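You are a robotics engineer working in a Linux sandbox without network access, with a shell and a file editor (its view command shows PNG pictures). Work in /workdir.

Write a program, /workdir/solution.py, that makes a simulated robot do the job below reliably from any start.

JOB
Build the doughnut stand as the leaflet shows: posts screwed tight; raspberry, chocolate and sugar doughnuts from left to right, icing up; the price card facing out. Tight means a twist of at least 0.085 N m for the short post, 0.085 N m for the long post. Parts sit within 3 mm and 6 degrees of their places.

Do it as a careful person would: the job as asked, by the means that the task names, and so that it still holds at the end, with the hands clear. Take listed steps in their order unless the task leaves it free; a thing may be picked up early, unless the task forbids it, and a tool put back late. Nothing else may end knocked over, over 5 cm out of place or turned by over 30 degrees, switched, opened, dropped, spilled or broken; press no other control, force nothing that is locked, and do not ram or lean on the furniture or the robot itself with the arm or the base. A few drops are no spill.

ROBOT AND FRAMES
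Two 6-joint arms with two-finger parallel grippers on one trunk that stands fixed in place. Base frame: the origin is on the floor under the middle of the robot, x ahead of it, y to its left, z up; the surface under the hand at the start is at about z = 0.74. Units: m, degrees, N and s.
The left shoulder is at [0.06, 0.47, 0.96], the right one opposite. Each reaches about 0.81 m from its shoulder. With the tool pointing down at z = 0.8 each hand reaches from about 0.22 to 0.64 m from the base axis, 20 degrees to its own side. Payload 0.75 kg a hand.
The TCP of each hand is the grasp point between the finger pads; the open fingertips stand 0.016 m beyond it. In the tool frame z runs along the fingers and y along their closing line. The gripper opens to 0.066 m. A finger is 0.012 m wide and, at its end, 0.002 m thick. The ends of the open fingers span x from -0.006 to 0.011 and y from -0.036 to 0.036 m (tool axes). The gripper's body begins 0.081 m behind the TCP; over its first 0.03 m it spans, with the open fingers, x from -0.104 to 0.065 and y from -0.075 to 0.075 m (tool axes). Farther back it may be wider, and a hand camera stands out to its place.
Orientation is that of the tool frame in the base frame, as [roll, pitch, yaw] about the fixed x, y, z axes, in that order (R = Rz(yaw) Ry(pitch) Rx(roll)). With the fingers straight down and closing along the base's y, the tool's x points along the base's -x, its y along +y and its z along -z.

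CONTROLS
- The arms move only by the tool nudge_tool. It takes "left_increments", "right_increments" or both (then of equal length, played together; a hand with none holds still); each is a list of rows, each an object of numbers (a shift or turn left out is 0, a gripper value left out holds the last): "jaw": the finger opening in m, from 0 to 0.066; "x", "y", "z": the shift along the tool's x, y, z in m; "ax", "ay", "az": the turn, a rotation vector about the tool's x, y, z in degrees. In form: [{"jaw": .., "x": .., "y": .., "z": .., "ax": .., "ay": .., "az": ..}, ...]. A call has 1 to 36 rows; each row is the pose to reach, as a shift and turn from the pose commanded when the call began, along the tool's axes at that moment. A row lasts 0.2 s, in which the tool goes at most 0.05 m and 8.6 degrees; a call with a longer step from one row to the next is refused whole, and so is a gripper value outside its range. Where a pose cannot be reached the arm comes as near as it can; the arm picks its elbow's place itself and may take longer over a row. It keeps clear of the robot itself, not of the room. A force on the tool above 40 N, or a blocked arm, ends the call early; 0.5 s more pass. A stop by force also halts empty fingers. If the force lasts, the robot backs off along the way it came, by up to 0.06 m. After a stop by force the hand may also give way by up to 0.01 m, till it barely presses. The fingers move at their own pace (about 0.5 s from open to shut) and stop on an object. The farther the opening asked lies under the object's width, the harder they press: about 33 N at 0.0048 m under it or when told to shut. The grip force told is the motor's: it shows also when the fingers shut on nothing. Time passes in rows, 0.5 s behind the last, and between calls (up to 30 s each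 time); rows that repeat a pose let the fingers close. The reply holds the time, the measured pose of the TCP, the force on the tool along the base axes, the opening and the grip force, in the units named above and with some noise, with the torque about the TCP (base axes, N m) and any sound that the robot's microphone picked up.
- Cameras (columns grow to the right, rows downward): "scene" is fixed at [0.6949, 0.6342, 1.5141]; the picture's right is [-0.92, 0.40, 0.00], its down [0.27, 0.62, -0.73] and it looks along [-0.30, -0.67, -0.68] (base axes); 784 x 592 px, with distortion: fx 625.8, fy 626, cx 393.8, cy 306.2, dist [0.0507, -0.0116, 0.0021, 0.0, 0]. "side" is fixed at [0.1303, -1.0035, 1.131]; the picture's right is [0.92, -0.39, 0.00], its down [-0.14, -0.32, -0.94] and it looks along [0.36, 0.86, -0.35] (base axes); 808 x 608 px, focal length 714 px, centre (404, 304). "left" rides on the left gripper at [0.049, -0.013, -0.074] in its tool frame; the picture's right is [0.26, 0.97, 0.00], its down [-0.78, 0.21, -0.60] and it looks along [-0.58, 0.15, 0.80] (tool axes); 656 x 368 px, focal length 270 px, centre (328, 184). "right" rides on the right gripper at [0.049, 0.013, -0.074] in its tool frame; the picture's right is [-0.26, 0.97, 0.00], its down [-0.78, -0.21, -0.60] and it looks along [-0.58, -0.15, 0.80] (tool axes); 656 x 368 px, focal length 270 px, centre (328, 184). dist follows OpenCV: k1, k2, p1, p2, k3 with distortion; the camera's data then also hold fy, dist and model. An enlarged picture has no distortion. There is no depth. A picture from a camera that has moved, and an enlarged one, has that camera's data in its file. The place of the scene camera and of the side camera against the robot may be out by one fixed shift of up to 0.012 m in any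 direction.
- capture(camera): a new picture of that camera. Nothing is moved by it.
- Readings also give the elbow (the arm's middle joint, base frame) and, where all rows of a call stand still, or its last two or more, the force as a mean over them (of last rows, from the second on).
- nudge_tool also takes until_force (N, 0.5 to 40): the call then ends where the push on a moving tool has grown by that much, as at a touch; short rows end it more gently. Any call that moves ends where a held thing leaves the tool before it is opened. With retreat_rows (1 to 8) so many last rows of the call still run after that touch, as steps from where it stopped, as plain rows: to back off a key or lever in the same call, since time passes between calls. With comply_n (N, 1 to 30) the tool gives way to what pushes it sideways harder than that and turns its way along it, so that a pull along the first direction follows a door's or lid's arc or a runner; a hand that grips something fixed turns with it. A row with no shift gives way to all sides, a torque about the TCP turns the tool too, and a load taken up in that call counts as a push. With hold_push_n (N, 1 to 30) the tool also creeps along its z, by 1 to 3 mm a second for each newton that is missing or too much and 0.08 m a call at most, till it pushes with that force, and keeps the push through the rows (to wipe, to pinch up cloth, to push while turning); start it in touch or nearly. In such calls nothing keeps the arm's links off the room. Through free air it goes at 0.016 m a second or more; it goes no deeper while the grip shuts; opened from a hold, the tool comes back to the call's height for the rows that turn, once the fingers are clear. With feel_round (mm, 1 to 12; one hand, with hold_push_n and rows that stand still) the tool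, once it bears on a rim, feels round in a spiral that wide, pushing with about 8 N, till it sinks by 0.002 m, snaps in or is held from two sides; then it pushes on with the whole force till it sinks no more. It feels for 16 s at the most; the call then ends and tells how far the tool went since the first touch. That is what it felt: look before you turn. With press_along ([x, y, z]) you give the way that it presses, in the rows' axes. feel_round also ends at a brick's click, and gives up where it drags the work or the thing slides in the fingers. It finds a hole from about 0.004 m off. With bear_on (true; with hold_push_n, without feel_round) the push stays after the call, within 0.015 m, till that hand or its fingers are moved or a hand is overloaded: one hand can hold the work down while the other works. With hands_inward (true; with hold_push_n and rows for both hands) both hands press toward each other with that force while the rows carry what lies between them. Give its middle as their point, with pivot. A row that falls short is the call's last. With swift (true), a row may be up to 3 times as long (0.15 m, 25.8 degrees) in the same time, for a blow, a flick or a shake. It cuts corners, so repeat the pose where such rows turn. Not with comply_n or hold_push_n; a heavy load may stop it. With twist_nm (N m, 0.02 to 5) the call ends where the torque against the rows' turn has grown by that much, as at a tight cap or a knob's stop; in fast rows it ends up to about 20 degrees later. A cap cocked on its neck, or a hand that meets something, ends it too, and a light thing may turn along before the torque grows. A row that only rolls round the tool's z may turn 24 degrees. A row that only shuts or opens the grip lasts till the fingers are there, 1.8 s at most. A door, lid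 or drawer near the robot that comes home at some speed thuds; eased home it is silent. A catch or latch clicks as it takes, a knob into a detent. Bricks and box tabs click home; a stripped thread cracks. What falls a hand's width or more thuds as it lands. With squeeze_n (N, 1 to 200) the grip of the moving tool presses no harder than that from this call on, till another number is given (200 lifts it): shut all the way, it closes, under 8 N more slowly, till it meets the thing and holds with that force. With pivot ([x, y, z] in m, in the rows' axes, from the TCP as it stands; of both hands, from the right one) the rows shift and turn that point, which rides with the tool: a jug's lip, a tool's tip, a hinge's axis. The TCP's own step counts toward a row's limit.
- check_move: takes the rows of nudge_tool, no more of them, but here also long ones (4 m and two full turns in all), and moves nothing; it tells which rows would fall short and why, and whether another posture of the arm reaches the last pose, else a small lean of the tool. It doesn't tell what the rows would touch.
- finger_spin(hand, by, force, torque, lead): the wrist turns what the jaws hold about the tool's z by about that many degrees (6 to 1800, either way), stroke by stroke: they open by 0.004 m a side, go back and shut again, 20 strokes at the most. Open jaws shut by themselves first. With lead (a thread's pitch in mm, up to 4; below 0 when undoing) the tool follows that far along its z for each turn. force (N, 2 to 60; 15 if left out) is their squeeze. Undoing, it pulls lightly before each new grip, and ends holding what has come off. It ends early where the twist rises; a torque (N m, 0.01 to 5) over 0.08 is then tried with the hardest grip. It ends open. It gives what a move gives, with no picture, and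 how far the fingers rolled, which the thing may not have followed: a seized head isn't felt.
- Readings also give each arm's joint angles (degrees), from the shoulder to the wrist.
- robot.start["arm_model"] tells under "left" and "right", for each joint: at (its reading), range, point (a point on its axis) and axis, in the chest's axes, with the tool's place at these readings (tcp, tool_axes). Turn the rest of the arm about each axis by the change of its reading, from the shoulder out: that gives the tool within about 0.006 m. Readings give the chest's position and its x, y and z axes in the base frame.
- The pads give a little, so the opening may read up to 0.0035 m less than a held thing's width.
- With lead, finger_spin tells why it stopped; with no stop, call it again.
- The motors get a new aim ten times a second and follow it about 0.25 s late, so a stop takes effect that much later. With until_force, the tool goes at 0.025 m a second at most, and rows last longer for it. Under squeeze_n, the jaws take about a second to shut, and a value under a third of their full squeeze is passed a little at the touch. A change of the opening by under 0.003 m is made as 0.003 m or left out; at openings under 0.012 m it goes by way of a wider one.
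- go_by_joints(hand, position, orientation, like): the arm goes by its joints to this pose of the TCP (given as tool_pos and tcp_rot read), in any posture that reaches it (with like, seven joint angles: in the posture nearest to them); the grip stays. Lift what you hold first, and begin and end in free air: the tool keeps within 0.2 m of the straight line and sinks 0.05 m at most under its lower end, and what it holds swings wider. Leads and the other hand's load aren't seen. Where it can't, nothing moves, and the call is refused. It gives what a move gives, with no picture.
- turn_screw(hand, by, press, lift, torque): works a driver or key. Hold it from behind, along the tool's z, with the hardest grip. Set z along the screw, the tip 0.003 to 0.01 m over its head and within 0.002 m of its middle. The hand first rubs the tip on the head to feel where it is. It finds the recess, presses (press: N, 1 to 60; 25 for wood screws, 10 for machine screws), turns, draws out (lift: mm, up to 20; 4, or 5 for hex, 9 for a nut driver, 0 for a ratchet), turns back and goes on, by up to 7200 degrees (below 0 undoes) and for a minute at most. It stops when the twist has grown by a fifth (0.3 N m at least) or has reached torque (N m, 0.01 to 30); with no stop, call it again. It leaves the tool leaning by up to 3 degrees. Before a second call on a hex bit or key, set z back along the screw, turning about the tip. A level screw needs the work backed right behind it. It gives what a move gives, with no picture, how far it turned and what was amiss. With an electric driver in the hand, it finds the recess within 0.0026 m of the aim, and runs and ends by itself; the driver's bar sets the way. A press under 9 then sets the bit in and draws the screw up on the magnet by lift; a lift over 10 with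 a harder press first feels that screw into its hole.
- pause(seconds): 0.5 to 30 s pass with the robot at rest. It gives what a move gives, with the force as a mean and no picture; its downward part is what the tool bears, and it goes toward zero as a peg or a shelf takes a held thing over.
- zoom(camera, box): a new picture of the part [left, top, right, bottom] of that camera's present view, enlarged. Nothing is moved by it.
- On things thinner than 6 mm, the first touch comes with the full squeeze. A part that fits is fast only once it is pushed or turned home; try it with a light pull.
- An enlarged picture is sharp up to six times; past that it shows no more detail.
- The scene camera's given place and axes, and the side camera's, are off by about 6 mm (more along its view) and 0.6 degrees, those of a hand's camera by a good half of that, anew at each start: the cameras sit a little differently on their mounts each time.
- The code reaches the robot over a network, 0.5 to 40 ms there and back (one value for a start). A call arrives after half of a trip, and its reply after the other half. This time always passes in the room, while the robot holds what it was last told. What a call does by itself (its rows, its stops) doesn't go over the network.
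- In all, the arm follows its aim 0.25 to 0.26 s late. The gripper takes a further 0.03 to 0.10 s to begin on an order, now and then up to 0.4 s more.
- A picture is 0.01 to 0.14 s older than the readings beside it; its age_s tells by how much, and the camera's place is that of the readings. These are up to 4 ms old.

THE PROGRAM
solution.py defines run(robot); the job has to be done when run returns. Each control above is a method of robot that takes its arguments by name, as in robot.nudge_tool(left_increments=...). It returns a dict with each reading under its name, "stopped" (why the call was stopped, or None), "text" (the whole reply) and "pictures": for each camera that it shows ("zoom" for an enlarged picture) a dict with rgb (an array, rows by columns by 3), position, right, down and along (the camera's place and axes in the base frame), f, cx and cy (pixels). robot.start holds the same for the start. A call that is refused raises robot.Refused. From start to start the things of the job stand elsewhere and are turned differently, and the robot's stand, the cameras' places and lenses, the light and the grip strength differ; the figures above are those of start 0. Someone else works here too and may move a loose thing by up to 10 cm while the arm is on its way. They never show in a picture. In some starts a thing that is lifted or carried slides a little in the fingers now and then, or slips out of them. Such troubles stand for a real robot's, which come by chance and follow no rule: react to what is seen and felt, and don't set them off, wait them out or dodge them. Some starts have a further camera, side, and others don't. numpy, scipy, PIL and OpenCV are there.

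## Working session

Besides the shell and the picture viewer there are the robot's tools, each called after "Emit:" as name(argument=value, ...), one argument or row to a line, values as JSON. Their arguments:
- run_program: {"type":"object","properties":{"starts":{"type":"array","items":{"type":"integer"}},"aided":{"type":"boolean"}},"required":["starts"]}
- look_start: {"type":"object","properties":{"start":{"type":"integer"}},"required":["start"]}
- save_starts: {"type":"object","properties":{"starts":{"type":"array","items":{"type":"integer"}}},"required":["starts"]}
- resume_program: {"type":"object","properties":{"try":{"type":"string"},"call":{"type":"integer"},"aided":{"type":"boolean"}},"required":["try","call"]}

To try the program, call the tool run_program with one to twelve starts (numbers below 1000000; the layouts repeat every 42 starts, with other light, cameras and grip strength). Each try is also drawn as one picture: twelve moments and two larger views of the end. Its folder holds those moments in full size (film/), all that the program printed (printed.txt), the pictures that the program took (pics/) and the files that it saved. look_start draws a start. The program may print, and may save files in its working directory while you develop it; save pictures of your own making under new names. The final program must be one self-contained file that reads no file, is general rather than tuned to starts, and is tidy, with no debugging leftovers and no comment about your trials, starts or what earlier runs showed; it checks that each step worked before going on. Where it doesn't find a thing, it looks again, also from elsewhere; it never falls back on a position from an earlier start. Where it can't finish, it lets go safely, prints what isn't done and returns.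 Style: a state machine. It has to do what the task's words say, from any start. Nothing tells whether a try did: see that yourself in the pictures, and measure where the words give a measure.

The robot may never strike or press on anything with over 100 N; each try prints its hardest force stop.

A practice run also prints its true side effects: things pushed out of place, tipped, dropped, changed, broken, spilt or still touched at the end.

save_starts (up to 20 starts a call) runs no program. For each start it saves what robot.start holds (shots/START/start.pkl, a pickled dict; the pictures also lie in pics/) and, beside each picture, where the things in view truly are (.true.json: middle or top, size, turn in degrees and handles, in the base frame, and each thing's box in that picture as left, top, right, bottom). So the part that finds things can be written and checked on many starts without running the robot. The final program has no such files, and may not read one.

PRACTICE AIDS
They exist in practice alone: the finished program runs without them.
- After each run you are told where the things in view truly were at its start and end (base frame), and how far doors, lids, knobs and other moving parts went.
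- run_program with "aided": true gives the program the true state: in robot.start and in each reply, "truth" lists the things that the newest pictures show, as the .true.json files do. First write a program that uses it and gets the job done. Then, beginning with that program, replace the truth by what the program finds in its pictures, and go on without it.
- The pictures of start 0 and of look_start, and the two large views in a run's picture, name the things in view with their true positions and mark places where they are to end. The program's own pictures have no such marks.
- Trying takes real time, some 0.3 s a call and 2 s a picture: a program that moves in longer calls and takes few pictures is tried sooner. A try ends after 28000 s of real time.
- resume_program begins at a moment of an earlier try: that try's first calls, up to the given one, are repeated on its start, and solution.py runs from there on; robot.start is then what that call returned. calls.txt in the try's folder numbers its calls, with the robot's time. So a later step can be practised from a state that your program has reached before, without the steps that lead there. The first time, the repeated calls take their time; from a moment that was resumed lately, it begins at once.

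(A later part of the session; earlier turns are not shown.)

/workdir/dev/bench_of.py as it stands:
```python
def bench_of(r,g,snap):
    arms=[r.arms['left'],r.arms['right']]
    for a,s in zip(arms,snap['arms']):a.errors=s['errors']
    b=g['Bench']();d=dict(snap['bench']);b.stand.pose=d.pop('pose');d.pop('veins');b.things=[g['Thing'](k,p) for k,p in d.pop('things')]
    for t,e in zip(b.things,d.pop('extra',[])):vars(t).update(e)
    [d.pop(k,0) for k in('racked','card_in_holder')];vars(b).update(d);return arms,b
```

```bash
cd /workdir/dev; cat t100.py; cat t91.py; cat t52.py; cat hook.py
```

```text
import pickle,glob,re,sys,numpy as np
np.set_printoptions(precision=2,suppress=True,linewidth=200)
rows=[]
for path in sorted(glob.glob('/workdir/runs/0[345]*')):
    k=int(path.split('/')[-1][:3])
    if k<36 or k in(46,47,48) or path.endswith('045_start42'):continue
    try:L=pickle.load(open(path+'/log.pkl','rb'));T=open(path+'/trace.txt').read().split('\n')
    except Exception:continue
    C={e['n']:e for e in L if e['kind']=='call'}
    for l in T:
        m=re.search(r' c(\d+) .*stack (\d) (\d) (\w+) \[([^\]]*)\] true \[([^\]]*)\]',l)
        if not m:continue
        n,s,cnt=int(m[1]),int(m[2]),int(m[3]);a=np.array(m[5].split(),float);t=C[n]['truth']
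        base=next((x for x in t if 'base' in x['name']),None)
        if base is None:continue
        y=np.radians(base['yaw']);R=np.array([[np.cos(y),-np.sin(y)],[np.sin(y),np.cos(y)]]);p=np.array(base['centre'][:2])+R@((-.085,0,.085)[s],.022)
        refs=[p]+[x['centre'][:2] for j in range(n-25,n+1) if j in C for x in (C[j]['truth'] or []) if ('disc' in x['name'] or 'post' in x['name']) and np.linalg.norm(x['centre'][:2]-p)<0.003]
        p=np.mean(np.unique(np.round(refs,5),axis=0),0)
        r=[x for x in t if 'mini' in x['name'] and np.linalg.norm(x['centre'][:2]-p)<0.008 and abs(x['centre'][2]-.766-.021*cnt)<0.004]
        if r:rows.append((*a,*(R.T@(r[0]['centre'][:2]-p)*1e3),s,k*1000+int(path.split('start')[-1])))
rows=np.array(rows);rd=np.hypot(*rows[:,:2].T);tr=np.hypot(*rows[:,2:4].T);e=rows[:,:2]-rows[:,2:4]
print(len(rows),'err rms',e.std(0),'by flavour',[e[rows[:,4]==s].std(0) for s in range(3)],np.percentile(np.hypot(*e.T),[50,90,99,100]))
for lo,hi in((0,1),(1,1.4),(1.4,1.7),(1.7,2),(2,2.3),(2.3,2.6),(2.6,3),(3,9)):
    s=(rd>=lo)&(rd<hi);print(lo,hi,s.sum(),'mean %.2f'%tr[s].mean(),np.sort(tr[s])[-5:],rows[s][np.argsort(tr[s])[-2:],5])
import pickle,glob,re,sys,numpy as np
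np.set_printoptions(precision=1,suppress=True,linewidth=200)
for path in sorted(glob.glob('/workdir/runs/0[34]*')):
    if int(path.split('/')[-1][:3])<33:continue
    try:L=pickle.load(open(path+'/log.pkl','rb'))
    except Exception:continue
    calls=[e for e in L if e['kind']=='call' and e['truth']]
    base=None;last={}
    for c in calls:
        base=next((x for x in c['truth'] if 'base' in x['name']),base)
        if base is None:continue
        a=np.radians(base['yaw']);R=np.array([[np.cos(a),-np.sin(a)],[np.sin(a),np.cos(a)]])
        for s,x in enumerate((-.085,0,.085)):
            p=np.array(base['centre'][:2])+R@(x,.022)
            rs={}
            for t in c['truth']:
                k=(t['centre'][2]-.787)/.021
                if 'mini' in t['name'] and np.linalg.norm(t['centre'][:2]-p)<0.008 and abs(k-round(k))<0.35 and 0<=round(k)<4:rs[round(k)]=t
            for k,t in rs.items():
                if (s,k) in last and max(rs)>k:
                    d=np.subtract(t['centre'],last[s,k]['centre'])*1e3
                    if np.linalg.norm(d[:2])>1.5:
                        rows=next(iter(v for k_,v in c['kw'].items() if 'increments' in k_),[{}])
                        print(path.split('/')[-1],c['n'],t['name'],k,'top',max(rs),d,'yaw',t['yaw']-last[s,k]['yaw'],'rows',len(rows),'jaw',rows[-1].get('jaw'),'off',np.linalg.norm((t['centre'][:2]-p)*1e3).round(1))
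                last[s,k]=t
from common import *
from bench_of import *
lib(globals())
def why(arm,tools,opening,obstacles):
    J=[arm.joints_for(t) for t in tools]
    if any(q is None for q in J):return 'reach'+''.join('x' if q is None else '.' for q in J)
    sp=np.minimum(J-JOINT_LOW-(0,0,6,0,0,0),JOINT_HIGH-J);P=hand_points(opening)
    c=[[clearance(apply(t,P),[o]) for o in obstacles] for t in tools];c=np.array(c);i=np.unravel_index(c.argmin(),c.shape)
    return f"spare {sp.min():.0f}(j{sp.min(0).argmin()}) room {c.min()*1e3:.0f} (t{i[0]} o{i[1]})"
def snap(r,call):return [n for n in r.notes if n['what']=='snap' and n['call']<=call][-1]
if __name__=='__main__':
    r=Run('036_start27',globals());arms,b=bench_of(r,globals(),snap(r,259));t=b.loose('disc')[0];print(t.place,b.leaflet[:3,3],b.rack[:3,3])
    ob=b.obstacles(but=[t],under=t.place)
    for tilt in(38,45,50,55,60):
        for az in(-50,-40,-30,-20,-10,0,10):
            g=t.grip_pose(tool_rotation(az,tilt));print(tilt,az,why(arms[0],[g@pose((0,0,-k)) for k in(0,.02,APPROACH)]+[shifted(g,.04*UP)],.066,ob),end=' | ')
        print()
    r=Run('036_start24',globals());s=snap(r,860);arms,b=bench_of(r,globals(),s);held=s['held'];print(to_twist(held))
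    for x in(0,-.085,.085):
        tg=b.stand.pose@pose(SLOT+(x,0,0));tool=tg@inverse(held);print(x,why(arms[0],[tool,shifted(tool,.02*UP),shifted(tool,.05*UP),shifted(tool,.033*UP),tool@pose((0,0,-.04))],.015,b.obstacles(under=tg[:3,3])),arms[0].backward(tool))
    r=Run('036_start17',globals());r2=Run('036_start29',globals())
    sheet([r.rgb(48),r.rgb(49),r2.rgb(166),r2.rgb(167),r2.rgb(168)],'a.png',3,520)


# ================= dev hook
import pickle, time, traceback, sys
np.set_printoptions(precision=1, suppress=True, linewidth=250)
LOG, TAG, TRACE, NOW = [], [""], [], dict(t=0.0, n=0, truth=None)


class Logged:
    def __init__(self, robot):
        self._r, self.start, self.Refused = robot, robot.start, robot.Refused

    def __getattr__(self, name):
        def call(**kw):
            reply = getattr(self._r, name)(**kw)
            NOW["n"] += 1
            NOW["t"] = reply.get("t", NOW["t"])
            slim = {k: v for k, v in reply.items() if k not in ("pictures", "truth", "text")}
            if reply.get("truth"): NOW["truth"] = reply["truth"]
            if reply.get("sound"): say("SOUND", reply["sound"])
            if reply.get("stopped") and "torque grew" not in reply["stopped"]: say("STOP", reply["stopped"][:110])
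            LOG.append(dict(kind="call", n=NOW["n"], name=name, kw=kw, reply=slim, truth=reply.get("truth")))
            return reply
        return call


def nviews(): return sum(e["kind"] == "view" for e in LOG)
def say(*a): TRACE.append(f"{NOW['t']:.0f}s c{NOW['n']} v{nviews() - 1} " + " ".join(str(x) for x in a))
def mm(T): return to_twist(T) * [1e3, 1e3, 1e3, 1, 1, 1]
def note(**kw): LOG.append(dict(kind="note", view=nviews() - 1, **kw))
_view_init = View.__init__


def _logged_view(self, picture, arm=None):
    tint = arm.table_tint if arm else None
    _view_init(self, picture, arm)
    self.index = nviews()
    LOG.append(dict(kind="view", index=self.index, meta={k: v for k, v in picture.items() if k != "rgb"}, tag=TAG[0], tint=tint,
                    png=cv2.imencode(".png", self.rgb[..., ::-1])[1].tobytes(),
                    hand=arm and arm.hand, q=arm and arm.q.copy(), opening=arm and arm.opening, errors=arm and arm.errors.copy()))


View.__init__ = _logged_view


def wrap_call(owner, name, before=None, after=None, tag=False):
    if owner is not None and not hasattr(owner, name): return
    f = globals()[name] if owner is None else getattr(owner, name)
    def g(*a, **k):
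        old = TAG[0]
        if tag: TAG[0] = name
        try:
            if before: before(*a, **k)
            r = f(*a, **k)
            if after: after(r, *a, **k)
            return r
        finally: TAG[0] = old
    if owner is None: globals()[name] = g
    else: setattr(owner, name, g)


def _fit(r, t, views, guess, spread, reaches=True, **k):
    if TAG[0] != "study": say("   fit", t.kind, "held" if k.get("frame") else "", mm(inverse(guess) @ r[0]), "s%.2f" % r[1])
    note(what="fit", thing=t.kind, views=[v.index for v in views], guess=guess, found=r[0], support=r[1], held=bool(k.get("frame")), tag=TAG[0], spread=spread, reaches=reaches)
def _veins(r, view, guess, *a, **k):
    if TAG[0] != "calibrate": say("   veins", r[1], mm(inverse(guess) @ r[0])[[0, 1, 2, 5]]); note(what="veins", guess=guess, found=r[0], n=r[1])
def _bench(r, b, atlas):
    say("bench", {k: len(b.loose(k)) for k in KINDS}, "base", b.stand.pose[:2, 3] * 1e3, round(heading(b.stand.pose[:3, 0])))
    note(what="bench", views=[v.index for v in atlas.views], **state_of(b))
def state_of(b):
    d = {k: v for k, v in vars(b).items() if k not in ("stand", "things")}
    return pickle.loads(pickle.dumps(dict(d, pose=b.stand.pose, veins=b.stand.veins, things=[(t.kind, t.pose) for t in b.things])))
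wrap_call(Thing, "fit", after=_fit)
def _held(r, t, view, held):
    say("   held", t.kind, (r[0][:3, 3] - held[:3, 3]) * 1e3, mm(r[0] @ inverse(held))[3:], "s%.2f" % r[1])
    note(what="fit", thing=t.kind, views=[view.index], guess=held, found=r[0], support=r[1], held=True, tag=TAG[0])
wrap_call(Thing, "fit_held", after=_held)
wrap_call(None, "fit_veins", after=_veins)
wrap_call(None, "fit_slab", after=lambda r, view, guess, *a: TAG[0] != "calibrate" and say("   outlines s%.2f" % r[1], mm(inverse(guess) @ r[0])[[0, 1, 2, 5]]))
wrap_call(Bench, "read", after=_bench)
wrap_call(Stand, "calibrate_on", after=lambda r, s, *a, **k: say("calibrated", len(s.sightings), s.sightings[-1][0].errors / ERROR_SPREAD))
wrap_call(Fitter, "pick", tag=True, before=lambda f, a, t, r: say("pick", a.hand, t.kind, t.place * 1e3, "tilt %.0f az %.0f" % (lean(r[:, 2]), heading(-r[:, 0]))),
          after=lambda r, f, a, t, rot: say("   picked", r, a.opening, a.reply[a.hand + "_grip_force"]))
wrap_call(Fitter, "press", after=lambda r, f, e, s, d, p, *a, **k: say("   press %.1f of %.1f" % (r * 1e3, d * 1e3), (apply(f.arm.tool, p) - apply(e, p))[:2] * 1e3))
wrap_call(Fitter, "play", after=lambda r, *a: say("   play %.1f" % (r * 1e3)))
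wrap_call(Arm, "roll", after=lambda r, a, d, pace=20, **k: d > 0 and d != 75 and say("   roll %.0f" % d, r, k, a.tool[:3, 3] * 1e3, a.reply[a.hand + "_grip_force"]))
wrap_call(Fitter, "drag", tag=True, before=lambda f, a, g, s: say("drag", a.hand, s * 1e3, "tilt %.0f" % lean(g[:3, 2])), after=lambda r, f, *a: say("   base", f.stand.pose[:2, 3] * 1e3, round(heading(f.stand.pose[:3, 0]))))
wrap_call(Fitter, "set_down", tag=True, before=lambda f, s: say("set_down", s[:3, 3] * 1e3))
for _n in ("fit_disc", "stand_post", "tighten", "thread_ring", "insert_card", "survey", "calibrate", "find_base", "ferry", "right_post", "turn_over", "inspect"):
    wrap_call(Fitter, _n, tag=True, before=lambda f, *a, _n=_n, **k: say(_n, *[x for x in a if isinstance(x, int)]))
wrap_call(Job, "inspect", tag=True)
_print = print
def print(*a):
    NOW["p"] = NOW.get("p", 0) + 1
    if NOW["p"] <= 4 or not str(a[0]).startswith("Setback"): _print(f"{NOW['t']:.0f}s", str(a[0])[:400 if "Traceback" in str(a[0]) else 110].replace("\n", " "))
    say("PRINT", *a)
    if sys.exc_info()[2]: say("   at", " < ".join(f.name for f in traceback.extract_tb(sys.exc_info()[2])[::-1] if f.name not in ("g", "call")))


def dev_main(body):
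    def run(robot):
        try:
            body(Logged(robot))
        except Exception:
            print(traceback.format_exc(limit=-3))
        _print("calls", NOW["n"], "t", NOW["t"], "views", nviews(), "cpu", round(time.process_time()), "MB", __import__("resource").getrusage(0).ru_maxrss // 1024)
        pickle.dump(LOG, open("log.pkl", "wb")); open("trace.txt", "w").write("\n".join(TRACE) + "\n")
    return run


def snapshot(job):
    f = job.fitter
    d = state_of(job.bench); d["veins"] = None
    d["extra"] = [{k: v for k, v in vars(t).items() if k not in ("rate", "shape")} for t in job.bench.things]
    return dict(bench=d, arms=[{k: pickle.loads(pickle.dumps(getattr(a, k))) for k in ("errors", "lag_trim", "jaw", "table_tint", "command", "load")} for a in f.arms],
                arm=f.arms.index(f.arm), thing=f.thing and (f.thing.kind, f.thing.pose), held=f.held, call=NOW["n"] + NOW.get("base", 0))


def restore(robot, snap):
    robot.start = dict(robot.start, pictures={h: robot.capture(camera=h)["pictures"][h] for h in ("left", "right")})
    job = Job(robot); f, b = job.fitter, job.bench
    d = dict(snap["bench"])
    b.stand.pose, b.stand.veins = d.pop("pose"), {h: v.astype(np.float32) for h, v in d.pop("veins").items()}
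    b.things = [Thing(k, p) for k, p in d.pop("things")]
    for t, e in zip(b.things, d.pop("extra", [])): vars(t).update(e)
    d.pop('racked', 0); d.pop('card_in_holder', 0)
    vars(b).update(d)
    for a, s in zip(f.arms, snap["arms"]): vars(a).update(s); b.stand.tips[a] = None
    f.arm, f.thing, f.held = f.arms[snap["arm"]], snap["thing"] and Thing(*snap["thing"]), snap["held"]
    NOW["base"] = snap["call"]; job.surveys = 1
    note(what="bench", views=[], **state_of(b))
    return job


wrap_call(Job, "next_step", after=lambda r, j: (note(what="snap", state=r.name, **snapshot(j)), say("== call", NOW["n"] + NOW.get("base", 0), r.name)))


def full(robot):
    if "SNAP" in globals():
        job = restore(robot, SNAP); survey = job.states[State.SURVEY]
        def once():
            job.states[State.SURVEY] = survey
            return job.next_step()
        job.states[State.SURVEY] = once
    else:
        job = Job(robot)
    try: job.work()
    finally: note(what="end", **state_of(job.bench))


run = dev_main(full)
wrap_call(Arm, "haul", after=lambda r, a, s: say("   hauled", a.tool[:3, 3] * 1e3, a.reply[a.hand + "_force"], a.opening))
wrap_call(Fitter, "put_aside", tag=True, before=lambda f: say("put_aside"))


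def _stack(r, f, stud):
    t = None
    if r is not None and NOW["truth"]:
        p = f.stand.place(r.place) + 0.0105 * UP
        c = [x for x in NOW["truth"] if "dough" in x["name"] and np.linalg.norm(np.array(x["centre"]) - p) < 0.013]
        refs = [x["centre"][:2] for x in NOW["truth"] if ("disc" in x["name"] or "post" in x["name"]) and flat_distance(x["centre"], p) < 0.013]
        refs += [apply(pose(np.r_[x["centre"][:2], 0], rot_z(x["yaw"])), STUDS[stud])[:2] for x in NOW["truth"] if "base" in x["name"]]
        if c and refs: t = (np.array(c[0]["centre"][:2]) - np.mean(refs, 0)) * 1e3
    say("   stack", stud, len(f.bench.built[stud]) - 2, r and r.kind, r and (f.stand.pose[:3, :3] @ (r.place - STUDS[stud]))[:2] * 1e3, "true", t)
wrap_call(Fitter, "read_stack", tag=True, after=_stack)
wrap_call(Fitter, "retake_ring", tag=True, after=lambda r, f, *a: say("   retaken", r is not None, f.arm.hand, "tilt %.0f" % lean(f.arm.tool[:3, 2]), f.arm.opening))


def true_near(p):
    c = sorted((x for x in NOW["truth"] or [] if "centre" in x), key=lambda x: np.linalg.norm(np.array(x["centre"]) - p))[:1]
    return c and {k: v for k, v in c[0].items() if k not in ("box", "handles", "boxes")}
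wrap_call(Fitter, "study", tag=True, after=lambda r, f, t: (say("study", r, t.kind, t.middle * 1e3, "lean %.0f to %.0f" % (lean(t.pose[:3, 2]), heading(t.pose[:3, 2])), true_near(t.middle)), note(what="study", thing=t.kind, found=t.pose, ok=r)))
wrap_call(Bench, "seek", after=lambda r, b, k, v: (say("seek", k, [t.middle * 1e3 for t in r]), note(what="seek", thing=k, views=[x.index for x in v], **state_of(b))))
wrap_call(Bench, "read_posts", after=lambda r, b, a: say("posts", [t.kind for t in b.things if t.kind in POSTS], b.built))
wrap_call(Fitter, "see_card", tag=True, after=lambda r, f: say("card", r and mm(inverse(f.stand.pose @ pose(SLOT)) @ r.pose)))
wrap_call(Fitter, "search", tag=True)
```

```bash
cd /workdir; for r in 049_start42 049_start46 049_start56; do echo == $r; grep "stack\|retaken\|thread_ring\|PRINT" runs/$r/trace.txt | cut -c1-130; done; cd dev; python3 t91.py | grep 049; python3 t100.py
```

```text
== 049_start42
492s c303 v82 PRINT Setback in POSTS: no long post is in sight
1080s c702 v137 thread_ring 0
1118s c725 v142 PRINT Setback in CENTRE: the base is not where it was
1118s c725 v142    at see_base < read_stack < centre < work
1186s c769 v162    stack 0 1 raspberry [ 0.4 -1.3] true [-0.  -2.4]
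1211s c779 v166    stack 0 1 raspberry [ 0.3 -1.3] true [-0.  -2.4]
1230s c789 v169 thread_ring 0
1258s c803 v172    stack 0 2 raspberry [-1.2  0.8] true [-2.2  0.1]
1278s c813 v175 thread_ring 0
1312s c832 v178    stack 0 3 raspberry [-1.  -0.3] true [-1.2  0.1]
1336s c843 v181 thread_ring 1
1370s c861 v184    stack 1 1 chocolate [-0.4 -1.1] true [-1.  -1.5]
1395s c872 v187 thread_ring 1
1426s c885 v189    stack 1 2 chocolate [ 0.2 -0.1] true [-0.  -0.5]
1450s c897 v192 thread_ring 1
1482s c913 v195    stack 1 3 chocolate [1.5 0.8] true [1.  0.5]
1505s c925 v198 thread_ring 1
1540s c944 v201    stack 1 4 chocolate [-1.5 -0.8] true [-3.  -1.5]
1568s c957 v203    retaken True right tilt 0 0.0488
1591s c970 v204    stack 1 4 chocolate [-0.3 -1.9] true [-1.  -2.5]
1620s c984 v206    retaken True right tilt 1 0.0473
1641s c994 v207    stack 1 4 chocolate [ 0.  -0.3] true [-1.  -0.5]
1668s c1008 v210 thread_ring 2
1694s c1020 v213    stack 2 1 sugar [-0.6 -0.9] true [ 0.2 -0.1]
1711s c1029 v216 thread_ring 2
1738s c1043 v219    stack 2 2 sugar [ 0.8 -1.6] true [ 1.2 -0.1]
1757s c1052 v221    retaken True right tilt 0 0.0512
1776s c1063 v223    stack 2 2 sugar [-0.9  0.8] true [0.2 1.9]
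1794s c1075 v226 thread_ring 2
1819s c1087 v229    stack 2 3 sugar [ 1.  -1.1] true [1.2 0.9]
1988s c1227 v249    stack 0 3 raspberry [-1.  -0.4] true [-1.2  0.1]
1992s c1229 v250    stack 1 4 chocolate [-0.  -0.3] true [-1.  -0.5]
2017s c1236 v252    stack 2 3 sugar [ 1.1 -1.1] true [1.2 0.9]
2023s c1237 v252 PRINT The doughnut stand is built.
== 049_start46
348s c238 v62 PRINT Setback in POSTS: the fingers missed the post on its stud
1045s c719 v130 thread_ring 0
1060s c730 v132    stack 0 1 raspberry [-1.4  0.8] true [-0.7 -0.1]
1082s c743 v135 thread_ring 0
1106s c761 v137    stack 0 2 raspberry [ 0.4 -0.7] true [ 1.3 -0.1]
1158s c792 v144 thread_ring 0
1175s c807 v146    stack 0 3 raspberry [-0.6 -0.2] true [ 0.3 -0.1]
1192s c817 v149 thread_ring 1
1209s c827 v151    stack 1 1 chocolate [-0.1 -2.3] true [-1.3 -1.9]
1221s c832 v152    retaken True left tilt 50 0.0481
1233s c843 v153    stack 1 1 chocolate [1.  0.7] true [0.7 1.1]
1296s c874 v160 thread_ring 1
1313s c887 v162    stack 1 2 chocolate [ 0.5 -0.8] true [0.7 0.1]
1375s c921 v169 thread_ring 1
1390s c930 v171    stack 1 3 chocolate [0.6 1.1] true [0.7 2.1]
1439s c956 v177 PRINT Setback in DOUGHNUTS: the chocolate is not where it was
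1521s c1008 v199 thread_ring 1
1540s c1024 v201    stack 1 4 chocolate [ 1.2 -0.8] true [1.7 0.1]
1599s c1055 v208 thread_ring 2
1616s c1065 v210    stack 2 1 sugar [1.4 0.1] true [2.  0.2]
1674s c1096 v217 thread_ring 2
1693s c1109 v219    stack 2 2 sugar [ 0.7 -0.4] true [1.  0.2]
1750s c1138 v226 thread_ring 2
1767s c1150 v228    stack 2 3 sugar [1.1 0.6] true [1.  1.2]
1841s c1210 v240    stack 0 3 raspberry [-0.6 -0.3] true [ 0.3 -0.1]
1845s c1212 v241    stack 1 4 chocolate [ 1.1 -1. ] true [1.7 0.1]
1848s c1214 v242    stack 2 3 sugar [1.1 0.6] true [1.  1.2]
1854s c1215 v242 PRINT The doughnut stand is built.
== 049_start56
975s c690 v96 thread_ring 0
993s c702 v98    stack 0 1 raspberry [-0.2 -0. ] true [ 0.2 -1. ]
1009s c709 v101 PRINT Setback in DOUGHNUTS: the raspberry is not where it was
1134s c787 v130 thread_ring 0
1151s c800 v132    stack 0 2 raspberry [-2.1  1.3] true [-1.8  0. ]
1162s c806 v133    retaken True left tilt 0 0.0473
1171s c816 v134    stack 0 2 raspberry [-0.5  0.9] true [0.2 0. ]
1228s c849 v141 thread_ring 0
1242s c858 v143    stack 0 3 raspberry [-1.5  0.6] true [-0.8  0. ]
1303s c892 v150 thread_ring 1
1326s c907 v152    stack 1 1 chocolate [ 1.2 -0.1] true [ 0.7 -0.1]
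1388s c938 v159 thread_ring 1
1408s c951 v161    stack 1 2 chocolate [-1.   1.4] true [-1.3  0.9]
1421s c957 v162    retaken True left tilt 0 0.0502
1434s c968 v163    stack 1 2 chocolate [ 0.2 -0.2] true [ 0.7 -0.1]
1501s c1003 v170 thread_ring 1
1519s c1013 v172    stack 1 3 chocolate [0.4 0.7] true [-0.3  0.9]
1579s c1044 v179 thread_ring 1
1598s c1057 v181    stack 1 4 chocolate [0.2 0.8] true [-0.3 -0.1]
1624s c1070 v184 thread_ring 2
1647s c1085 v186    stack 2 1 sugar [1.  0.9] true [1.5 2.8]
1701s c1114 v193 thread_ring 2
1722s c1129 v195    stack 2 2 sugar [0.8 0.5] true [1.5 1.8]
1783s c1160 v202 thread_ring 2
1799s c1171 v204    stack 2 3 sugar [ 0.7 -0.2] true [ 0.5 -0.2]
1873s c1236 v217    stack 0 3 raspberry [-1.5  0.9] true [-0.8  0. ]
1879s c1238 v218    stack 1 4 chocolate [0.3 0.8] true [-0.3 -0.1]
1888s c1241 v219    stack 2 3 sugar [ 1.  -0.3] true [ 0.5 -0.2]
1894s c1242 v219 PRINT The doughnut stand is built.
049_start42 801 mini raspberry doughnut 0 top 1 [ 3. -2.  0.] yaw -1.0 rows 27 jaw 0.066 off 1.7
581 err rms [1.23 1.24] by flavour [array([1.02, 1.43]), array([1.3 , 1.18]), array([1.31, 1.03])] [1.25 2.71 4.7  5.59]
0 1 284 mean 0.97 [2.19 2.22 2.28 2.29 2.35] [39013. 49056.]
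1 1.4 130 mean 1.24 [2.44 2.44 2.48 2.6  3.17] [39020. 49056.]
1.4 1.7 59 mean 1.32 [2.28 2.29 2.31 2.48 2.6 ] [45050. 39020.]
1.7 2 42 mean 1.72 [2.65 2.69 3.23 3.39 3.58] [49042. 49049.]
2 2.3 30 mean 2.25 [3.06 3.14 3.21 3.34 3.96] [39020. 45050.]
2.3 2.6 14 mean 2.29 [2.73 2.83 2.88 2.88 3.28] [37002. 41052.]
2.6 3 13 mean 2.24 [2.51 2.81 2.87 2.87 3.14] [39031. 37012.]
3 9 9 mean 3.16 [3.13 3.34 3.39 3.99 4.21] [45070. 45064.]
```

```bash
cd /workdir; cat src/58_things.py; cat dev/common.py; cat dev/t77.py
```

```text
# ---------------------------------------------------------------- the loose parts
def post_shape(length):
    """The wooden part of a post, above its brass ferrule."""
    dome = [(POST_RADIUS * np.cos(a), length + POST_RADIUS * (np.sin(a) - 1)) for a in np.radians([0, 20, 40, 60, 80])]
    return lathe([(POST_RADIUS, FERRULE)] + dome, 32)


def rate_disc(view):
    return 1 - np.maximum(view.ground, ramp(view.light, 0.8, 1.1)), 1 - view.dark


def rate_ring(view):
    return 1 - view.ground, np.maximum(view.plain, view.dark)


def rate_post(view):
    return view.warm * (1 - view.brass) * ramp(view.light, 0.25, 0.4), np.ones_like(view.warm)


def rate_card(view):
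    body = ramp(view.light, 0.95, 0.75) * (1 - view.ground) * ramp(view.warmth, 0.25, 0.15)
    width = int(view.focal / 40) | 1
    return cv2.morphologyEx(body, cv2.MORPH_CLOSE, np.ones((width, width), np.uint8)), 1 - body


def rate_rack(view):
    return view.warm, view.ground


DISC_SHAPE = lathe([(DISC_RADIUS, 0.0), (DISC_RADIUS, DISC_HEIGHT - 0.0008), (DISC_RADIUS - 0.0008, DISC_HEIGHT)])
# A doughnut's coating makes its outline sit a little high.
RING_SHAPE = lathe([(0.019 + 0.0095 * np.cos(a), 0.0015 + RING_HEIGHT / 2 * (1 + np.sin(a)))
                    for a in np.radians(np.arange(-90, 91, 15))])
CARD_SHAPE = block(np.r_[-CARD[:2] / 2, 0.0], np.r_[CARD[:2] / 2, CARD[2]])
RACK_SHAPE = block(np.r_[-RACK[:2] / 2, 0.002], np.r_[RACK[:2] / 2, RACK[2]])
# For each kind of part: its shape, its rating, its radius and height, its width in the grip, the squeeze it takes.
KINDS = {"disc": (DISC_SHAPE, rate_disc, DISC_RADIUS, DISC_HEIGHT, (0.053, 0.061), 200),
         "card": (CARD_SHAPE, rate_card, CARD[1] / 2, CARD[2], (0.001, 0.005), 200)}
KINDS.update({name: (RING_SHAPE, rate_ring, RING_RADIUS, RING_HEIGHT, (0.044, 0.060), 3.0) for name in (*FLAVOURS, OVERTURNED)})
KINDS.update({name: (post_shape(length), rate_post, POST_RADIUS, length, (0.011, 0.016), 200)
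              for name, length in POST_LENGTHS.items()})
PAD = 0.008 * UP    # where the pads hold a post or the card, in the tool frame


class Thing:
    """A part, with its origin in the middle of its foot."""

    def __init__(self, kind, frame):
        self.kind, self.pose = kind, frame
        self.moves = self.setbacks = 0
        self.shape, self.rate, self.radius, self.height, self.grip_range, self.squeeze = KINDS[kind]

    @property
    def place(self):
        return self.pose[:3, 3]

    @property
    def middle(self):
        return apply(self.pose, self.height / 2 * UP)

    @property
    def is_upright(self):
        return self.pose[2, 2] > np.cos(np.radians(15.0))

    @property
    def is_ring(self):
        return self.shape is RING_SHAPE

    @property
    def is_round(self):
        return self.kind == "disc" or self.is_ring

    @property
    def open_jaw(self):
        return WIDE_OPEN if self.is_round else 0.036

    @property
    def release_jaw(self):
        return WIDE_OPEN if self.is_round else 2 * self.radius + 0.012

    def obstacle(self):
        if self.kind == "card":
            return prism(self.place, self.place[2] + self.height, (CARD[0] / 2, 0.0), self.radius, heading(self.pose[:3, 0]))
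        axis = self.pose[:3, 2]
        slant = np.hypot(axis[0], axis[1])
        top = self.middle[2] + self.height / 2 * abs(axis[2]) + self.radius * slant
        return prism(self.middle, top, (self.height / 2 * slant, 0.0), self.radius, heading(axis))

    def grip_rotations(self, tilt):
        """The tool rotations with this tilt against the part's axis in which the pads lie square on it."""
        if self.kind == "card":
            return [tool_rotation(heading(self.pose[:3, 0]) + turn, tilt) for turn in (0, 180)]
        slant = np.eye(3) if self.is_upright else self.pose[:3, :3]
        return [slant @ tool_rotation(azimuth, tilt) for azimuth in range(0, 360, 10)]

    def grip_pose(self, rotation):
        """The tool pose with this rotation at which the pads lie on the part."""
        if self.is_round:
            depth, gap = (0.004, 0.002) if self.kind == "disc" else (0.007, 0.003)
            tilt = np.radians(lean(rotation[:, 2] @ self.pose[:3, :3]))
            pad, height = FINGERTIP - depth * UP, gap + depth * np.cos(tilt) + 0.0055 * np.sin(tilt)
        elif self.is_upright:
            pad, height = PAD, self.height - (0.008 if self.kind == "card" else 0.012)
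        else:
            pad, height = FINGERTIP - 0.0035 * UP, self.height - 0.016
        return pose(apply(self.pose, height * UP) - rotation @ pad, rotation)

    def in_grip(self, tool):
        """The part's pose in the tool frame once the pads have centred it and set it square."""
        held = inverse(tool) @ self.pose
        axis, across = held[:3, 2] * (1, 0, 1) / np.hypot(held[0, 2], held[2, 2]), np.array([0.0, np.sign(held[1, 1]), 0.0])
        height = (PAD - held[:3, 3]) @ axis
        foot = apply(held, height * UP) * (1, 0, 1) - height * axis
        return pose(foot, np.column_stack([np.cross(across, axis), across, axis]))

    def hull_points(self):
        """A few points all over the part, in its own frame."""
        if self.kind == "card":
            return block(CARD_SHAPE.min(0), CARD_SHAPE.max(0), 0.02)
        return lathe([(self.radius, z) for z in np.linspace(0, self.height, int(self.height / 0.02) + 2)], 10)

    def is_clear(self, points):
        """Which points have an outline to go by: a disc's wall mirrors the ground, and holders hide a part's foot."""
        return points[:, 2] > (-1.0 if self.is_ring else {"disc": 0.007, "card": 0.014}.get(self.kind, 0.03))

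    def fit(self, views, guess, spread, rough=True):
        """The part's pose and its support. A doughnut's topping makes its outline too ragged for a narrow search."""
        reaches = (0.012, 0.005, 0.003) if self.is_ring else (0.012, 0.005, 0.002, 0.0015)
        return fit_shape(views, self.shape, guess, spread, self.rate, reaches[0 if rough else 1:], keep=self.is_clear)

    def fit_fallen(self, views):
        """The pose and the support of a part that may lie on something or lean on it."""
        if not self.is_round:
            return self.fit(views, self.pose, (0.006, 0.006, 0.006, 8.0, 8.0, 0.01))
        guesses = [from_twist(np.r_[self.middle + rise * UP, slant, 0.0]) @ pose(-self.height / 2 * UP)
                   for rise in (0.0, 0.012) for slant in ((0, 0), (28, 0), (-28, 0), (0, 28), (0, -28))]
        return max((self.fit(views, guess, (0.01, 0.01, 0.01, 15.0, 15.0, 0.01)) for guess in guesses), key=lambda fit: fit[1])

    def fit_held(self, view, held):
        """The part's pose in the tool frame and its support; between the pads it can only slide and swing."""
        def keep(points):
            return (self.kind != "disc") | self.is_clear(apply(inverse(held), points + PAD))

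        shape, swings = apply(held, self.shape) - PAD, (0,)
        if self.is_ring:
            middle = shape.mean(0)
            shape = middle + (shape - middle) * (1.025, (view.opening + 0.0025) / (2 * RING_RADIUS), 1.0)
            spread = (0.0015, 0.0002, 0.0002, 0.03, 0.1, 0.01)
        elif self.kind == "disc":
            spread = (0.003, 0.001, 0.0005, 0.3, 0.6, 0.01)
        else:
            spread, swings = (0.002, 0.0005, 0.001, 1.0, 4.0, 1.0), (0, 6, -6, 12, -12, 18, -18, 26, -26, 34, -34)
        best, best_support = held, 0.0
        for swing in swings:
            found, support = fit_shape([view], shape, pose(PAD, rot_y(swing)), spread, self.rate, (0.006, 0.002, 0.001),
                                       frame=lambda _: view.arm.mount(), keep=keep)
            if support > best_support + 0.03:
                best, best_support = found @ pose(-PAD) @ held, support
            if best_support > 0.9:
                break
        return best, best_support


def top_colours(views, frame):
    """The mean lightness, crimson and warmth of the top of a doughnut with this pose."""
    points, samples = apply(frame, lathe([(radius, 0.019) for radius in (0.014, 0.018, 0.022)], 36)), []
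    for view in views:
        pixels = view.project(points)[None]
        ratings = view.light, view.crimson, view.warmth, 1.0
        samples.append([view.sample(rating * view.open, pixels).sum() for rating in ratings])
    *sums, count = np.sum(samples, axis=0)
    return np.array(sums) / max(count, 1.0)


def top_ring(view, foot, counts):
    """Seen from straight above a stack with this foot: how surely it shows, how many doughnuts it has, and the top one."""
    fits = [fit_shape([view], RING_SHAPE, shifted(foot, RING_HEIGHT * (count - 1) * UP), (0.004, 0.004, 0.02, 0.01, 0.01, 0.01),
                      rate_ring, (0.007, 0.003)) for count in counts]
    found, support = max(fits, key=lambda fit: fit[1])
    light, crimson, warmth = top_colours([view], found)
    if light < 0.7 and warmth < 0.3:
        return support, 0, None
    count = max(1, round((found[2, 3] - foot[2, 3]) / RING_HEIGHT) + 1)
    return support, count, Thing(flavour_of(light, crimson, warmth), found)


def card_slide(view, held):
    """How far the held card has slid along its length, by the near end of its top edge; its faces only mirror."""
    end, steps = np.sign(held[0, 0]), np.arange(-0.009, 0.009, 0.0001)
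    lines = [[(end * (CARD[0] / 2 + step), y, CARD[2]) for step in steps] for y in (-0.0006, 0.0, 0.0006)]
    light = view.sample(view.light, view.project(apply(held, lines), view.arm.mount())).mean(0)
    rise = ndimage.gaussian_filter1d(np.log(light + 0.15), 4, order=1)
    peaks = (rise >= ndimage.maximum_filter1d(rise, 15)) & (rise > 0.4 * rise.max())
    return end * steps[np.argmax(peaks)]


import glob,pickle,sys,json,os
import numpy as np
np.set_printoptions(precision=2,suppress=True,linewidth=200)
def source(parts=None):
    return ''.join(open(f).read() for f in sorted(glob.glob('/workdir/src/*.py')) if parts is None or int(os.path.basename(f)[:2])<=parts)
def lib(g,parts=None):
    src=source(parts);open('/tmp/sol_lib.py','w').write(src);exec(compile(src,'/tmp/sol_lib.py','exec'),g)
class Stub:
    class Refused(Exception):pass
    def __init__(s,n):s.start=pickle.load(open(f'/workdir/shots/{n}/start.pkl','rb'))
TRUTH=pickle.load(open('/workdir/dev/truth.pkl','rb'))

import cv2
class Run:
    """A logged try: views rebuilt offline."""
    def __init__(s,path,g,own_errors=True):
        s.path=path if '/' in path else f'/workdir/runs/{path}' if os.path.isdir(f'/workdir/runs/{path}') else sorted(glob.glob(f'/workdir/runs/{path}*'))[-1]
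        s.log=pickle.load(open(s.path+'/log.pkl','rb'));s.n=int(s.path.split('start')[-1]);s.g=g
        s.robot=Stub(s.n if os.path.isdir(f"/workdir/shots/{s.n}") else s.n%42)
        s.entries=[e for e in s.log if e['kind']=='view'];s.notes=[e for e in s.log if e['kind']=='note'];s.calls=[e for e in s.log if e['kind']=='call']
        s.arms={h:g['Arm'](s.robot,h) for h in('left','right')}
        for h,a in s.arms.items():
            es=[e for e in s.entries if e['hand']==h]
            if es:a.errors=es[-1]['errors'].copy()
    def rgb(s,i):return cv2.imdecode(np.frombuffer(s.entries[i]['png'],np.uint8),1)[...,::-1].copy()
    def view(s,i,then=False):
        e=s.entries[i];a=s.arms[e['hand']] if e['hand'] else None
        if a:
            a.q=e['q'];a.opening=e['opening'];a.table_tint=e['tint']
            if then:a.errors=e['errors'].copy()
        v=s.g['View'](dict(e['meta'],rgb=s.rgb(i)),a);v.index=i;return v
    def tagged(s,tag):return [e['index'] for e in s.entries if e['tag']==tag]
def sheet(ims,out,cols=3,w=520,labels=None):
    res=[]
    for k,im in enumerate(ims):
        im=np.asarray(im)
        if im.ndim==2:im=np.dstack([np.clip(im*255 if im.dtype!=np.uint8 else im,0,255).astype(np.uint8)]*3)
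        im=cv2.resize(im[...,::-1].copy(),(w,int(im.shape[0]*w/im.shape[1])),interpolation=cv2.INTER_AREA if im.shape[1]>w else cv2.INTER_CUBIC)
        cv2.putText(im,str(labels[k] if labels else k),(4,14),0,0.5,(0,255,255),1);res.append(im)
    rows=[]
    for i in range(0,len(res),cols):
        r=res[i:i+cols];h=max(x.shape[0] for x in r)
        rows.append(np.hstack([np.pad(x,((0,h-x.shape[0]),(0,0),(0,0))) for x in r]+[np.zeros((h,w,3),np.uint8)]*(cols-len(r))))
    cv2.imwrite('/workdir/out/'+out,np.vstack(rows))
from t52 import *
r=Run(sys.argv[1],globals());a,b=int(sys.argv[2]),int(sys.argv[3]);h=sys.argv[4];what=sys.argv[5]
np.set_printoptions(precision=1)
for c in r.calls[a-1:b]:
    p=c['reply']
    if h+'_tool_pos' not in p:print(c['n'],c['name'],[(x['centre'],x.get('tilt'),x['yaw']) for x in (c['truth'] or []) if what in x['name']]);continue
    rows=c['kw'].get(h+'_increments',[{}]);t=[x for x in (c['truth'] or []) if what in x['name']]
    print(c['n'],c['name'][:7],len(rows),'az%.0f jaw%.0f'%(rows[-1].get('az',0),rows[-1].get('jaw',0)*1e3),np.array(p[h+'_tool_pos'])*1e3,'op%.1f'%(p[h+'_opening']*1e3),np.array(p[h+'_force']),p.get('stopped'),p.get('sound'),[(x['centre'],x.get('tilt'),x['yaw']) for x in t])
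```

```bash
cd /workdir; cat src/55_calib.py; sed -n 1,201p src/40_view.py
```

```text
def calibration_poses(arm, stand, obstacles, count):
    """Views of the slab that tell most about the arm's errors, in a short order."""
    random, points, choices = np.random.default_rng(0), hand_points(WIDE_OPEN), []
    bearing, corners = heading(stand[:3, 3] - arm.shoulder), apply(stand, SLAB_SHAPE)
    for _ in range(6000):
        rotation = (tool_rotation(bearing + random.uniform(-70, 70), random.uniform(-15, 50))
                    @ rot_z(random.uniform(-160, 160)))
        tool = tool_seeing(arm, stand[:3, 3], random.uniform(0.21, 0.36), rotation, random.uniform(70, 130))
        camera = tool @ arm.mount()
        q = arm.joints_for(tool)
        if q is None or q[4] < 20 or q[2] < 30:
            continue
        sight = camera[:3, 3] - stand[:3, 3]
        local = apply(inverse(camera), corners)
        if (lean(sight / np.linalg.norm(sight)) < 50 and np.min(local[:, 1] / local[:, 2]) > -0.80
                and clearance(apply(tool, points), obstacles) > 0.03):
            choices.append(q)
        if len(choices) == 200:
            break
    slopes = []
    for q in choices:
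        back = inverse(arm.tool_at(q) @ arm.mount()) @ stand
        moves = [inverse(stand) @ arm.tool_at(q, errors) @ arm.mount(errors) @ back
                 for errors in arm.errors + 0.1 * np.diag(ERROR_SPREAD)]
        own = np.array([to_twist(move) for move in moves]).T / 0.1
        slopes.append(np.hstack([own, np.diag((0.01, 0.01, 0, 0, 0, 2.0))[:, [0, 1, 5]]]) / SIGHTING_NOISE[:, None])
    known, chosen = np.eye(18), []
    while len(chosen) < min(count, len(choices)):
        gains = [np.linalg.slogdet(known + slope.T @ slope)[1] * (k not in chosen) for k, slope in enumerate(slopes)]
        chosen.append(int(np.argmax(gains)))
        known += slopes[chosen[-1]].T @ slopes[chosen[-1]]
    left, order = [choices[k] for k in chosen], [arm.q]
    while left:
        order.append(left.pop(int(np.argmin([np.abs(q - order[-1]).max() for q in left]))))
    return order[1:]


class Stand:
    """The marble base: where it is, how its veins look to each hand, and the sightings that calibrate the arms."""

    def __init__(self):
        self.pose, self.veins, self.sightings, self.tips = None, {}, [], {}

    def place(self, local):
        return apply(self.pose, local)

    def dazzles(self, arm):
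        """Whether the marble is so bright to this hand's camera that its veins are lost."""
        return np.nanstd(self.veins[arm.hand]) < 0.018

    def locate(self, view, guess):
        """The slab's pose as this view shows it, or None."""
        spread = (0.03, 0.03, 0.001, 0.2, 0.2, 8.0) if view.arm in self.tips else (0.03, 0.03, 0.02, 5.0, 5.0, 8.0)
        for attempt in range(2):
            start = spot_slab(Atlas([view]))[0] if attempt else guess
            if start is None:
                return None
            found, support = fit_slab(view, start, spread, (0.035, 0.015, 0.006, 0.003, 0.002))
            if view.arm in self.tips and support > 0.4 and (fine := self.sharpen(view, found, (8, 3))) is not found:
                return fine
            if support > 0.75 and abs(wrap(heading(found[:, 0]) - heading(guess[:, 0]))) < 30:
                return found
        return None

    def sharpen(self, view, rough, reaches):
        """The slab's pose by its veins, if enough of them show; else the rough one."""
        found, agreeing = fit_veins(view, rough, self.veins[view.arm.hand], (0.01, 0.01, 0.01, 3.0, 3.0, 3.0), reaches)
        return found if agreeing >= 25 else rough

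    def track(self, view):
        """The slab's pose as it shows from here, which takes out what is left of the arm's errors; None if unseen."""
        found, agreeing = fit_veins(view, self.pose, self.veins[view.arm.hand], (0.004, 0.004, 0.001, 0.01, 0.01, 0.4), (16, 4))
        if agreeing >= 8:
            return found
        found, support = fit_slab(view, self.pose, (0.002, 0.002, 0.0005, 0.05, 0.05, 0.2), (0.007, 0.003, 0.0015))
        return found if support > 0.8 else None

    def learn_veins(self, views, slabs):
        """Merges the views into one picture of the veins; returns the slab's pose in each, now placed by that."""
        for _ in range(2):
            images = [vein_image(view, inverse(slab) @ view.pose) for view, slab in zip(views, slabs)]
            weight = sum(weight for _, weight in images)
            veins = sum(image for image, _ in images) / np.maximum(weight, 1)
            self.veins[views[0].arm.hand] = np.where(weight > 0, veins, np.nan).astype(np.float32)
            slabs = [self.sharpen(view, slab, (5,)) for view, slab in zip(views, slabs)]
        return slabs

    def calibrate_on(self, views, guess):
        """Fits the arms and the slab's pose anew, with these views of it that one more hand has taken."""
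        seen = [(view, slab) for view in views if (slab := self.locate(view, guess)) is not None]
        if len(seen) < 0.6 * len(views):
            raise Setback("the base does not show where it was expected")
        views, slabs = zip(*seen)
        self.tips[views[0].arm] = (views[0], fingertip_edges(views))
        slabs = self.learn_veins(views, slabs)
        self.sightings += [(view.arm, view.q, inverse(slab) @ view.pose) for view, slab in zip(views, slabs)]
        self.pose = calibrate(list(self.tips), self.sightings, guess, self.tips.values())


# ---------------------------------------------------------------- pictures
TABLE_TINT = np.array([-0.16, -0.08])   # log(red / green) and log(blue / green) of the table in white light


def picture_pose(picture):
    u, _, v = np.linalg.svd(np.array([picture["right"], picture["down"], picture["along"]], float).T)
    return pose(picture["position"], u @ v)


def ramp(values, zero, one):
    return np.clip((values - zero) / (one - zero), 0.0, 1.0)


class View:
    """A picture of a hand's camera, with that camera's pose and colour ratings for each pixel."""

    def __init__(self, picture, arm):
        self.rgb = np.asarray(picture["rgb"])
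        self.focal = picture["f"]
        self.centre = np.array([picture["cx"], picture["cy"]]) - 0.5
        self.arm, self.q, self.opening = arm, arm.q.copy(), arm.opening
        self.smooth = cv2.GaussianBlur(self.rgb.astype(np.float32), (0, 0), 0.8)
        self.open = self.beside_fingers()
        self.red, self.blue, self.light = self.balance()

    @property
    def pose(self):
        return self.arm.tool_at(self.q) @ self.arm.mount()

    def project(self, points, camera=None):
        local = apply(inverse(self.pose if camera is None else camera), points)
        return local[..., :2] / np.maximum(local[..., 2:], 1e-3) * self.focal + self.centre

    def sample(self, image, pixels):
        pixels = np.clip(pixels, -1e4, 1e4).astype(np.float32)
        return cv2.remap(image, pixels[..., 0], pixels[..., 1], cv2.INTER_LINEAR)

    def merit(self):
        """How well each pixel shows the table: near, steep and unhidden counts most."""
        rows, columns = np.indices(self.open.shape, np.float32)
        across, down = (columns - self.centre[0]) / self.focal, (rows - self.centre[1]) / self.focal
        x, y, z, height = self.pose[2]
        steep = np.maximum(-(x * across + y * down + z) / np.sqrt(across ** 2 + down ** 2 + 1), 0.01)
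        return (self.open * ramp(steep, 0.35, 0.9) / ((height - TABLE) / steep + 0.1) ** 2).astype(np.float32)

    def beside(self, shapes, camera=None):
        """The pixels that none of these convex shapes covers."""
        mask = np.ones(self.rgb.shape[:2], np.uint8)
        for shape in shapes:
            cv2.fillConvexPoly(mask, cv2.convexHull(np.clip(self.project(shape, camera), -2e4, 2e4).astype(np.int32)), 0)
        return mask

    def beside_fingers(self):
        mask = self.beside([finger_section(near, side, self.opening) + finger_section(far, side, self.opening)
                            for side in (-1, 1) for near, far in zip(FINGER, FINGER[1:])], self.arm.mount())
        margin = int(self.focal * (0.015 if self.arm.errors.any() else 0.06))
        return cv2.erode(mask, np.ones((2 * margin + 1,) * 2, np.uint8)).astype(np.float32)

    def balance(self):
        """The pixels' red and blue tint and their lightness, without the colour cast that the table shows.

        What is overexposed stays white.
        """
        logs = np.log(self.smooth + 4.0)
        tint = np.stack([logs[..., 0] - logs[..., 1], logs[..., 2] - logs[..., 1]], -1)
        greenish = ((tint.sum(-1) < -0.13) & (np.abs(tint[..., 0] - tint[..., 1] + 0.05) < 0.33) & (tint[..., 0] < 0.04)
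                    & (self.smooth[..., 1] > 60) & (self.open > 0))
        known = self.arm.table_tint
        if greenish.mean() > (0.25 if known is not None else 0.02):
            known = np.r_[np.median(tint[greenish], axis=0), np.median(self.smooth[..., 1][greenish])]
        elif known is None:
            known = np.r_[TABLE_TINT, 130.0]
        self.arm.table_tint = known
        cast = np.insert(known[:2] - TABLE_TINT, 1, 0.0).astype(np.float32)
        red, green, blue = np.moveaxis(np.minimum(logs - cast, np.log(np.float32(259)) - cast.max()), -1, 0)
        return red - green, blue - green, self.smooth[..., 1] / np.float32(known[2])

    # ---- ratings from 0 to 1 for each pixel
    @property
    def warmth(self):
        return self.red - self.blue

    @property
    def table(self):
        warmth = self.warmth
        return (ramp(self.red + self.blue, -0.09, -0.15) * ramp(warmth, 0.14, 0.08) * ramp(warmth, -0.38, -0.30)
                * ramp(self.light, 0.25, 0.35))

    @property
    def tray(self):
        return ramp(self.warmth, -0.33, -0.43) * ramp(self.light, 0.15, 0.25)

    @property
    def ground(self):
        return np.maximum(self.table, self.tray)

    @property
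    def white(self):
        return (ramp(np.abs(self.red + self.blue), 0.14, 0.09) * ramp(np.abs(self.warmth), 0.2, 0.13)
                * ramp(self.light, 0.6, 0.8))

    @property
    def plain(self):
        return np.maximum(self.ground, self.white)

    @property
    def warm(self):
        return ramp(self.warmth, 0.10, 0.18) * ramp(self.red, -0.04, 0.01)

    @property
    def brass(self):
        return ramp(self.blue, -0.65, -0.85) * ramp(self.red + 0.4 * self.blue, 0.05, -0.05)

    @property
    def dark(self):
        return ramp(self.light, 0.72, 0.55) * (1 - self.ground) * ramp(self.warmth, 0.25, 0.15)

    @property
    def crimson(self):
        return (ramp(self.red, 0.2, 0.4) * ramp(self.blue + 0.15 * self.red, -0.12, 0.0)
                * ramp(self.red + np.log(self.light + 0.01), -0.3, 0.0))


def outline(view, camera, shape, count):
    """Points on the outline of a convex shape, their pixels and the outward normals there."""
    pixels = view.project(shape, camera)
    hull = cv2.convexHull(pixels.astype(np.float32), returnPoints=False)[:, 0]
    after = np.roll(hull, -1)
    edges = pixels[after] - pixels[hull]
    lengths = np.linalg.norm(edges, axis=1) + 1e-9
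    ends = np.cumsum(lengths)
    stations = (np.arange(count) + 0.5) / count * ends[-1]
    index = np.searchsorted(ends, stations)
    part = (1 - (ends[index] - stations) / lengths[index])[:, None]
    points = shape[hull[index]] * (1 - part) + shape[after[index]] * part
    normals = edges[index][:, ::-1] * (1, -1) / lengths[index, None]
    placed = view.project(points, camera)
    outward = np.sign(np.sum(normals * (placed - pixels[hull].mean(0)), axis=1))
    return points, placed, normals * outward[:, None]


def find_edges(view, pixels, normals, reach, inside, outside):
    """Seeks along each normal the step from inside to outside; gives its pixel and whether it is there."""
    band = int(np.clip(view.focal / 45, 6, 14))
    steps = np.arange(-reach - band - 2, reach + band + 2.1, 0.5)
    lines = pixels[:, None] + steps[None, :, None] * normals[:, None]
    within = ndimage.uniform_filter1d(view.sample(inside, lines), band, axis=1)
    without = ndimage.uniform_filter1d(view.sample(outside, lines), band, axis=1)
    shift = band // 2 + 2
    score = np.roll(within, shift, axis=1) * np.roll(without, -shift, axis=1)
    slope = np.linalg.norm(np.gradient(view.sample(view.smooth, lines), axis=1), axis=2)
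    slope *= view.sample(view.open, lines) > 0.99
    rating = ramp(score, 0.3, 0.7) * slope * (np.abs(steps) <= reach) * (1 - 0.3 * np.abs(steps) / reach)
    best = np.clip(rating.argmax(1), 1, len(steps) - 2)
    each = np.arange(len(pixels))
    before, peak, after = (slope[each, best + k] for k in (-1, 0, 1))
    fine = np.clip(0.5 * (before - after) / np.minimum(before - 2 * peak + after, -1e-3), -1, 1)
    return pixels + (steps[best] + 0.5 * fine)[:, None] * normals, rating[each, best] > 1.0


def fit_shape(views, shape, guess, spread, rate, reaches, frame=None, count=120, keep=None, unhidden=lambda view: view.open):
    """Fits a convex shape's pose to its outlines in the views.

    spread: how far the pose may leave the guess, along and about its own axes (m, degrees).
    rate: gives a view's ratings of the inside and the outside. reaches: search widths (m), wide to narrow.
    frame: gives a view's camera pose in the frame of the fit; the base frame if left out.
    keep, unhidden: tell which points of the shape, and which pixels of a view, are to be used.
    Returns the pose and the share of the outline in view that agrees with it.
    """
    spread, state, support = np.asarray(spread, float), np.zeros(6), 0.0
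    sights = [(view, view.pose if frame is None else frame(view), unhidden(view), rate(view)) for view in views]
    for reach in reaches:
        placed, found, in_view = guess @ from_twist(state * spread), [], 0
        for view, camera, usable, (inside, outside) in sights:
            points, pixels, normals = outline(view, inverse(placed) @ camera, shape, count)
            pixel_size = np.linalg.norm(apply(placed, points.mean(0)) - camera[:3, 3]) / view.focal
            hits, good = find_edges(view, pixels, normals, np.clip(reach / pixel_size, 2, 150), inside, outside)
            wanted = view.sample(usable, pixels[None])[0] > 0.99
            if keep is not None:
                wanted &= keep(points)
            good &= wanted
            in_view += wanted.sum()
            found.append((view, camera, points[good], hits[good], normals[good] * pixel_size))
        if sum(len(entry[2]) for entry in found) < 10:
            return guess, 0.0
        noise = max(reach / 6, 0.0003)

        def misses(x):
            moved = guess @ from_twist(x * spread)
            return np.concatenate([np.sum((view.project(apply(moved, points), camera) - hits) * scale, axis=1)
                                   for view, camera, points, hits, scale in found])

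        def residuals(x):
            scaled = misses(x) / noise
            return np.r_[np.sign(scaled) * np.sqrt(np.log1p(scaled ** 2)), x]

        state = least_squares(residuals, state, method="lm", diff_step=None, max_nfev=120).x
        support = np.sum(np.abs(misses(state)) < max(reach / 2, 0.0008)) / max(in_view, count / 3)
    return guess @ from_twist(state * spread), support
```

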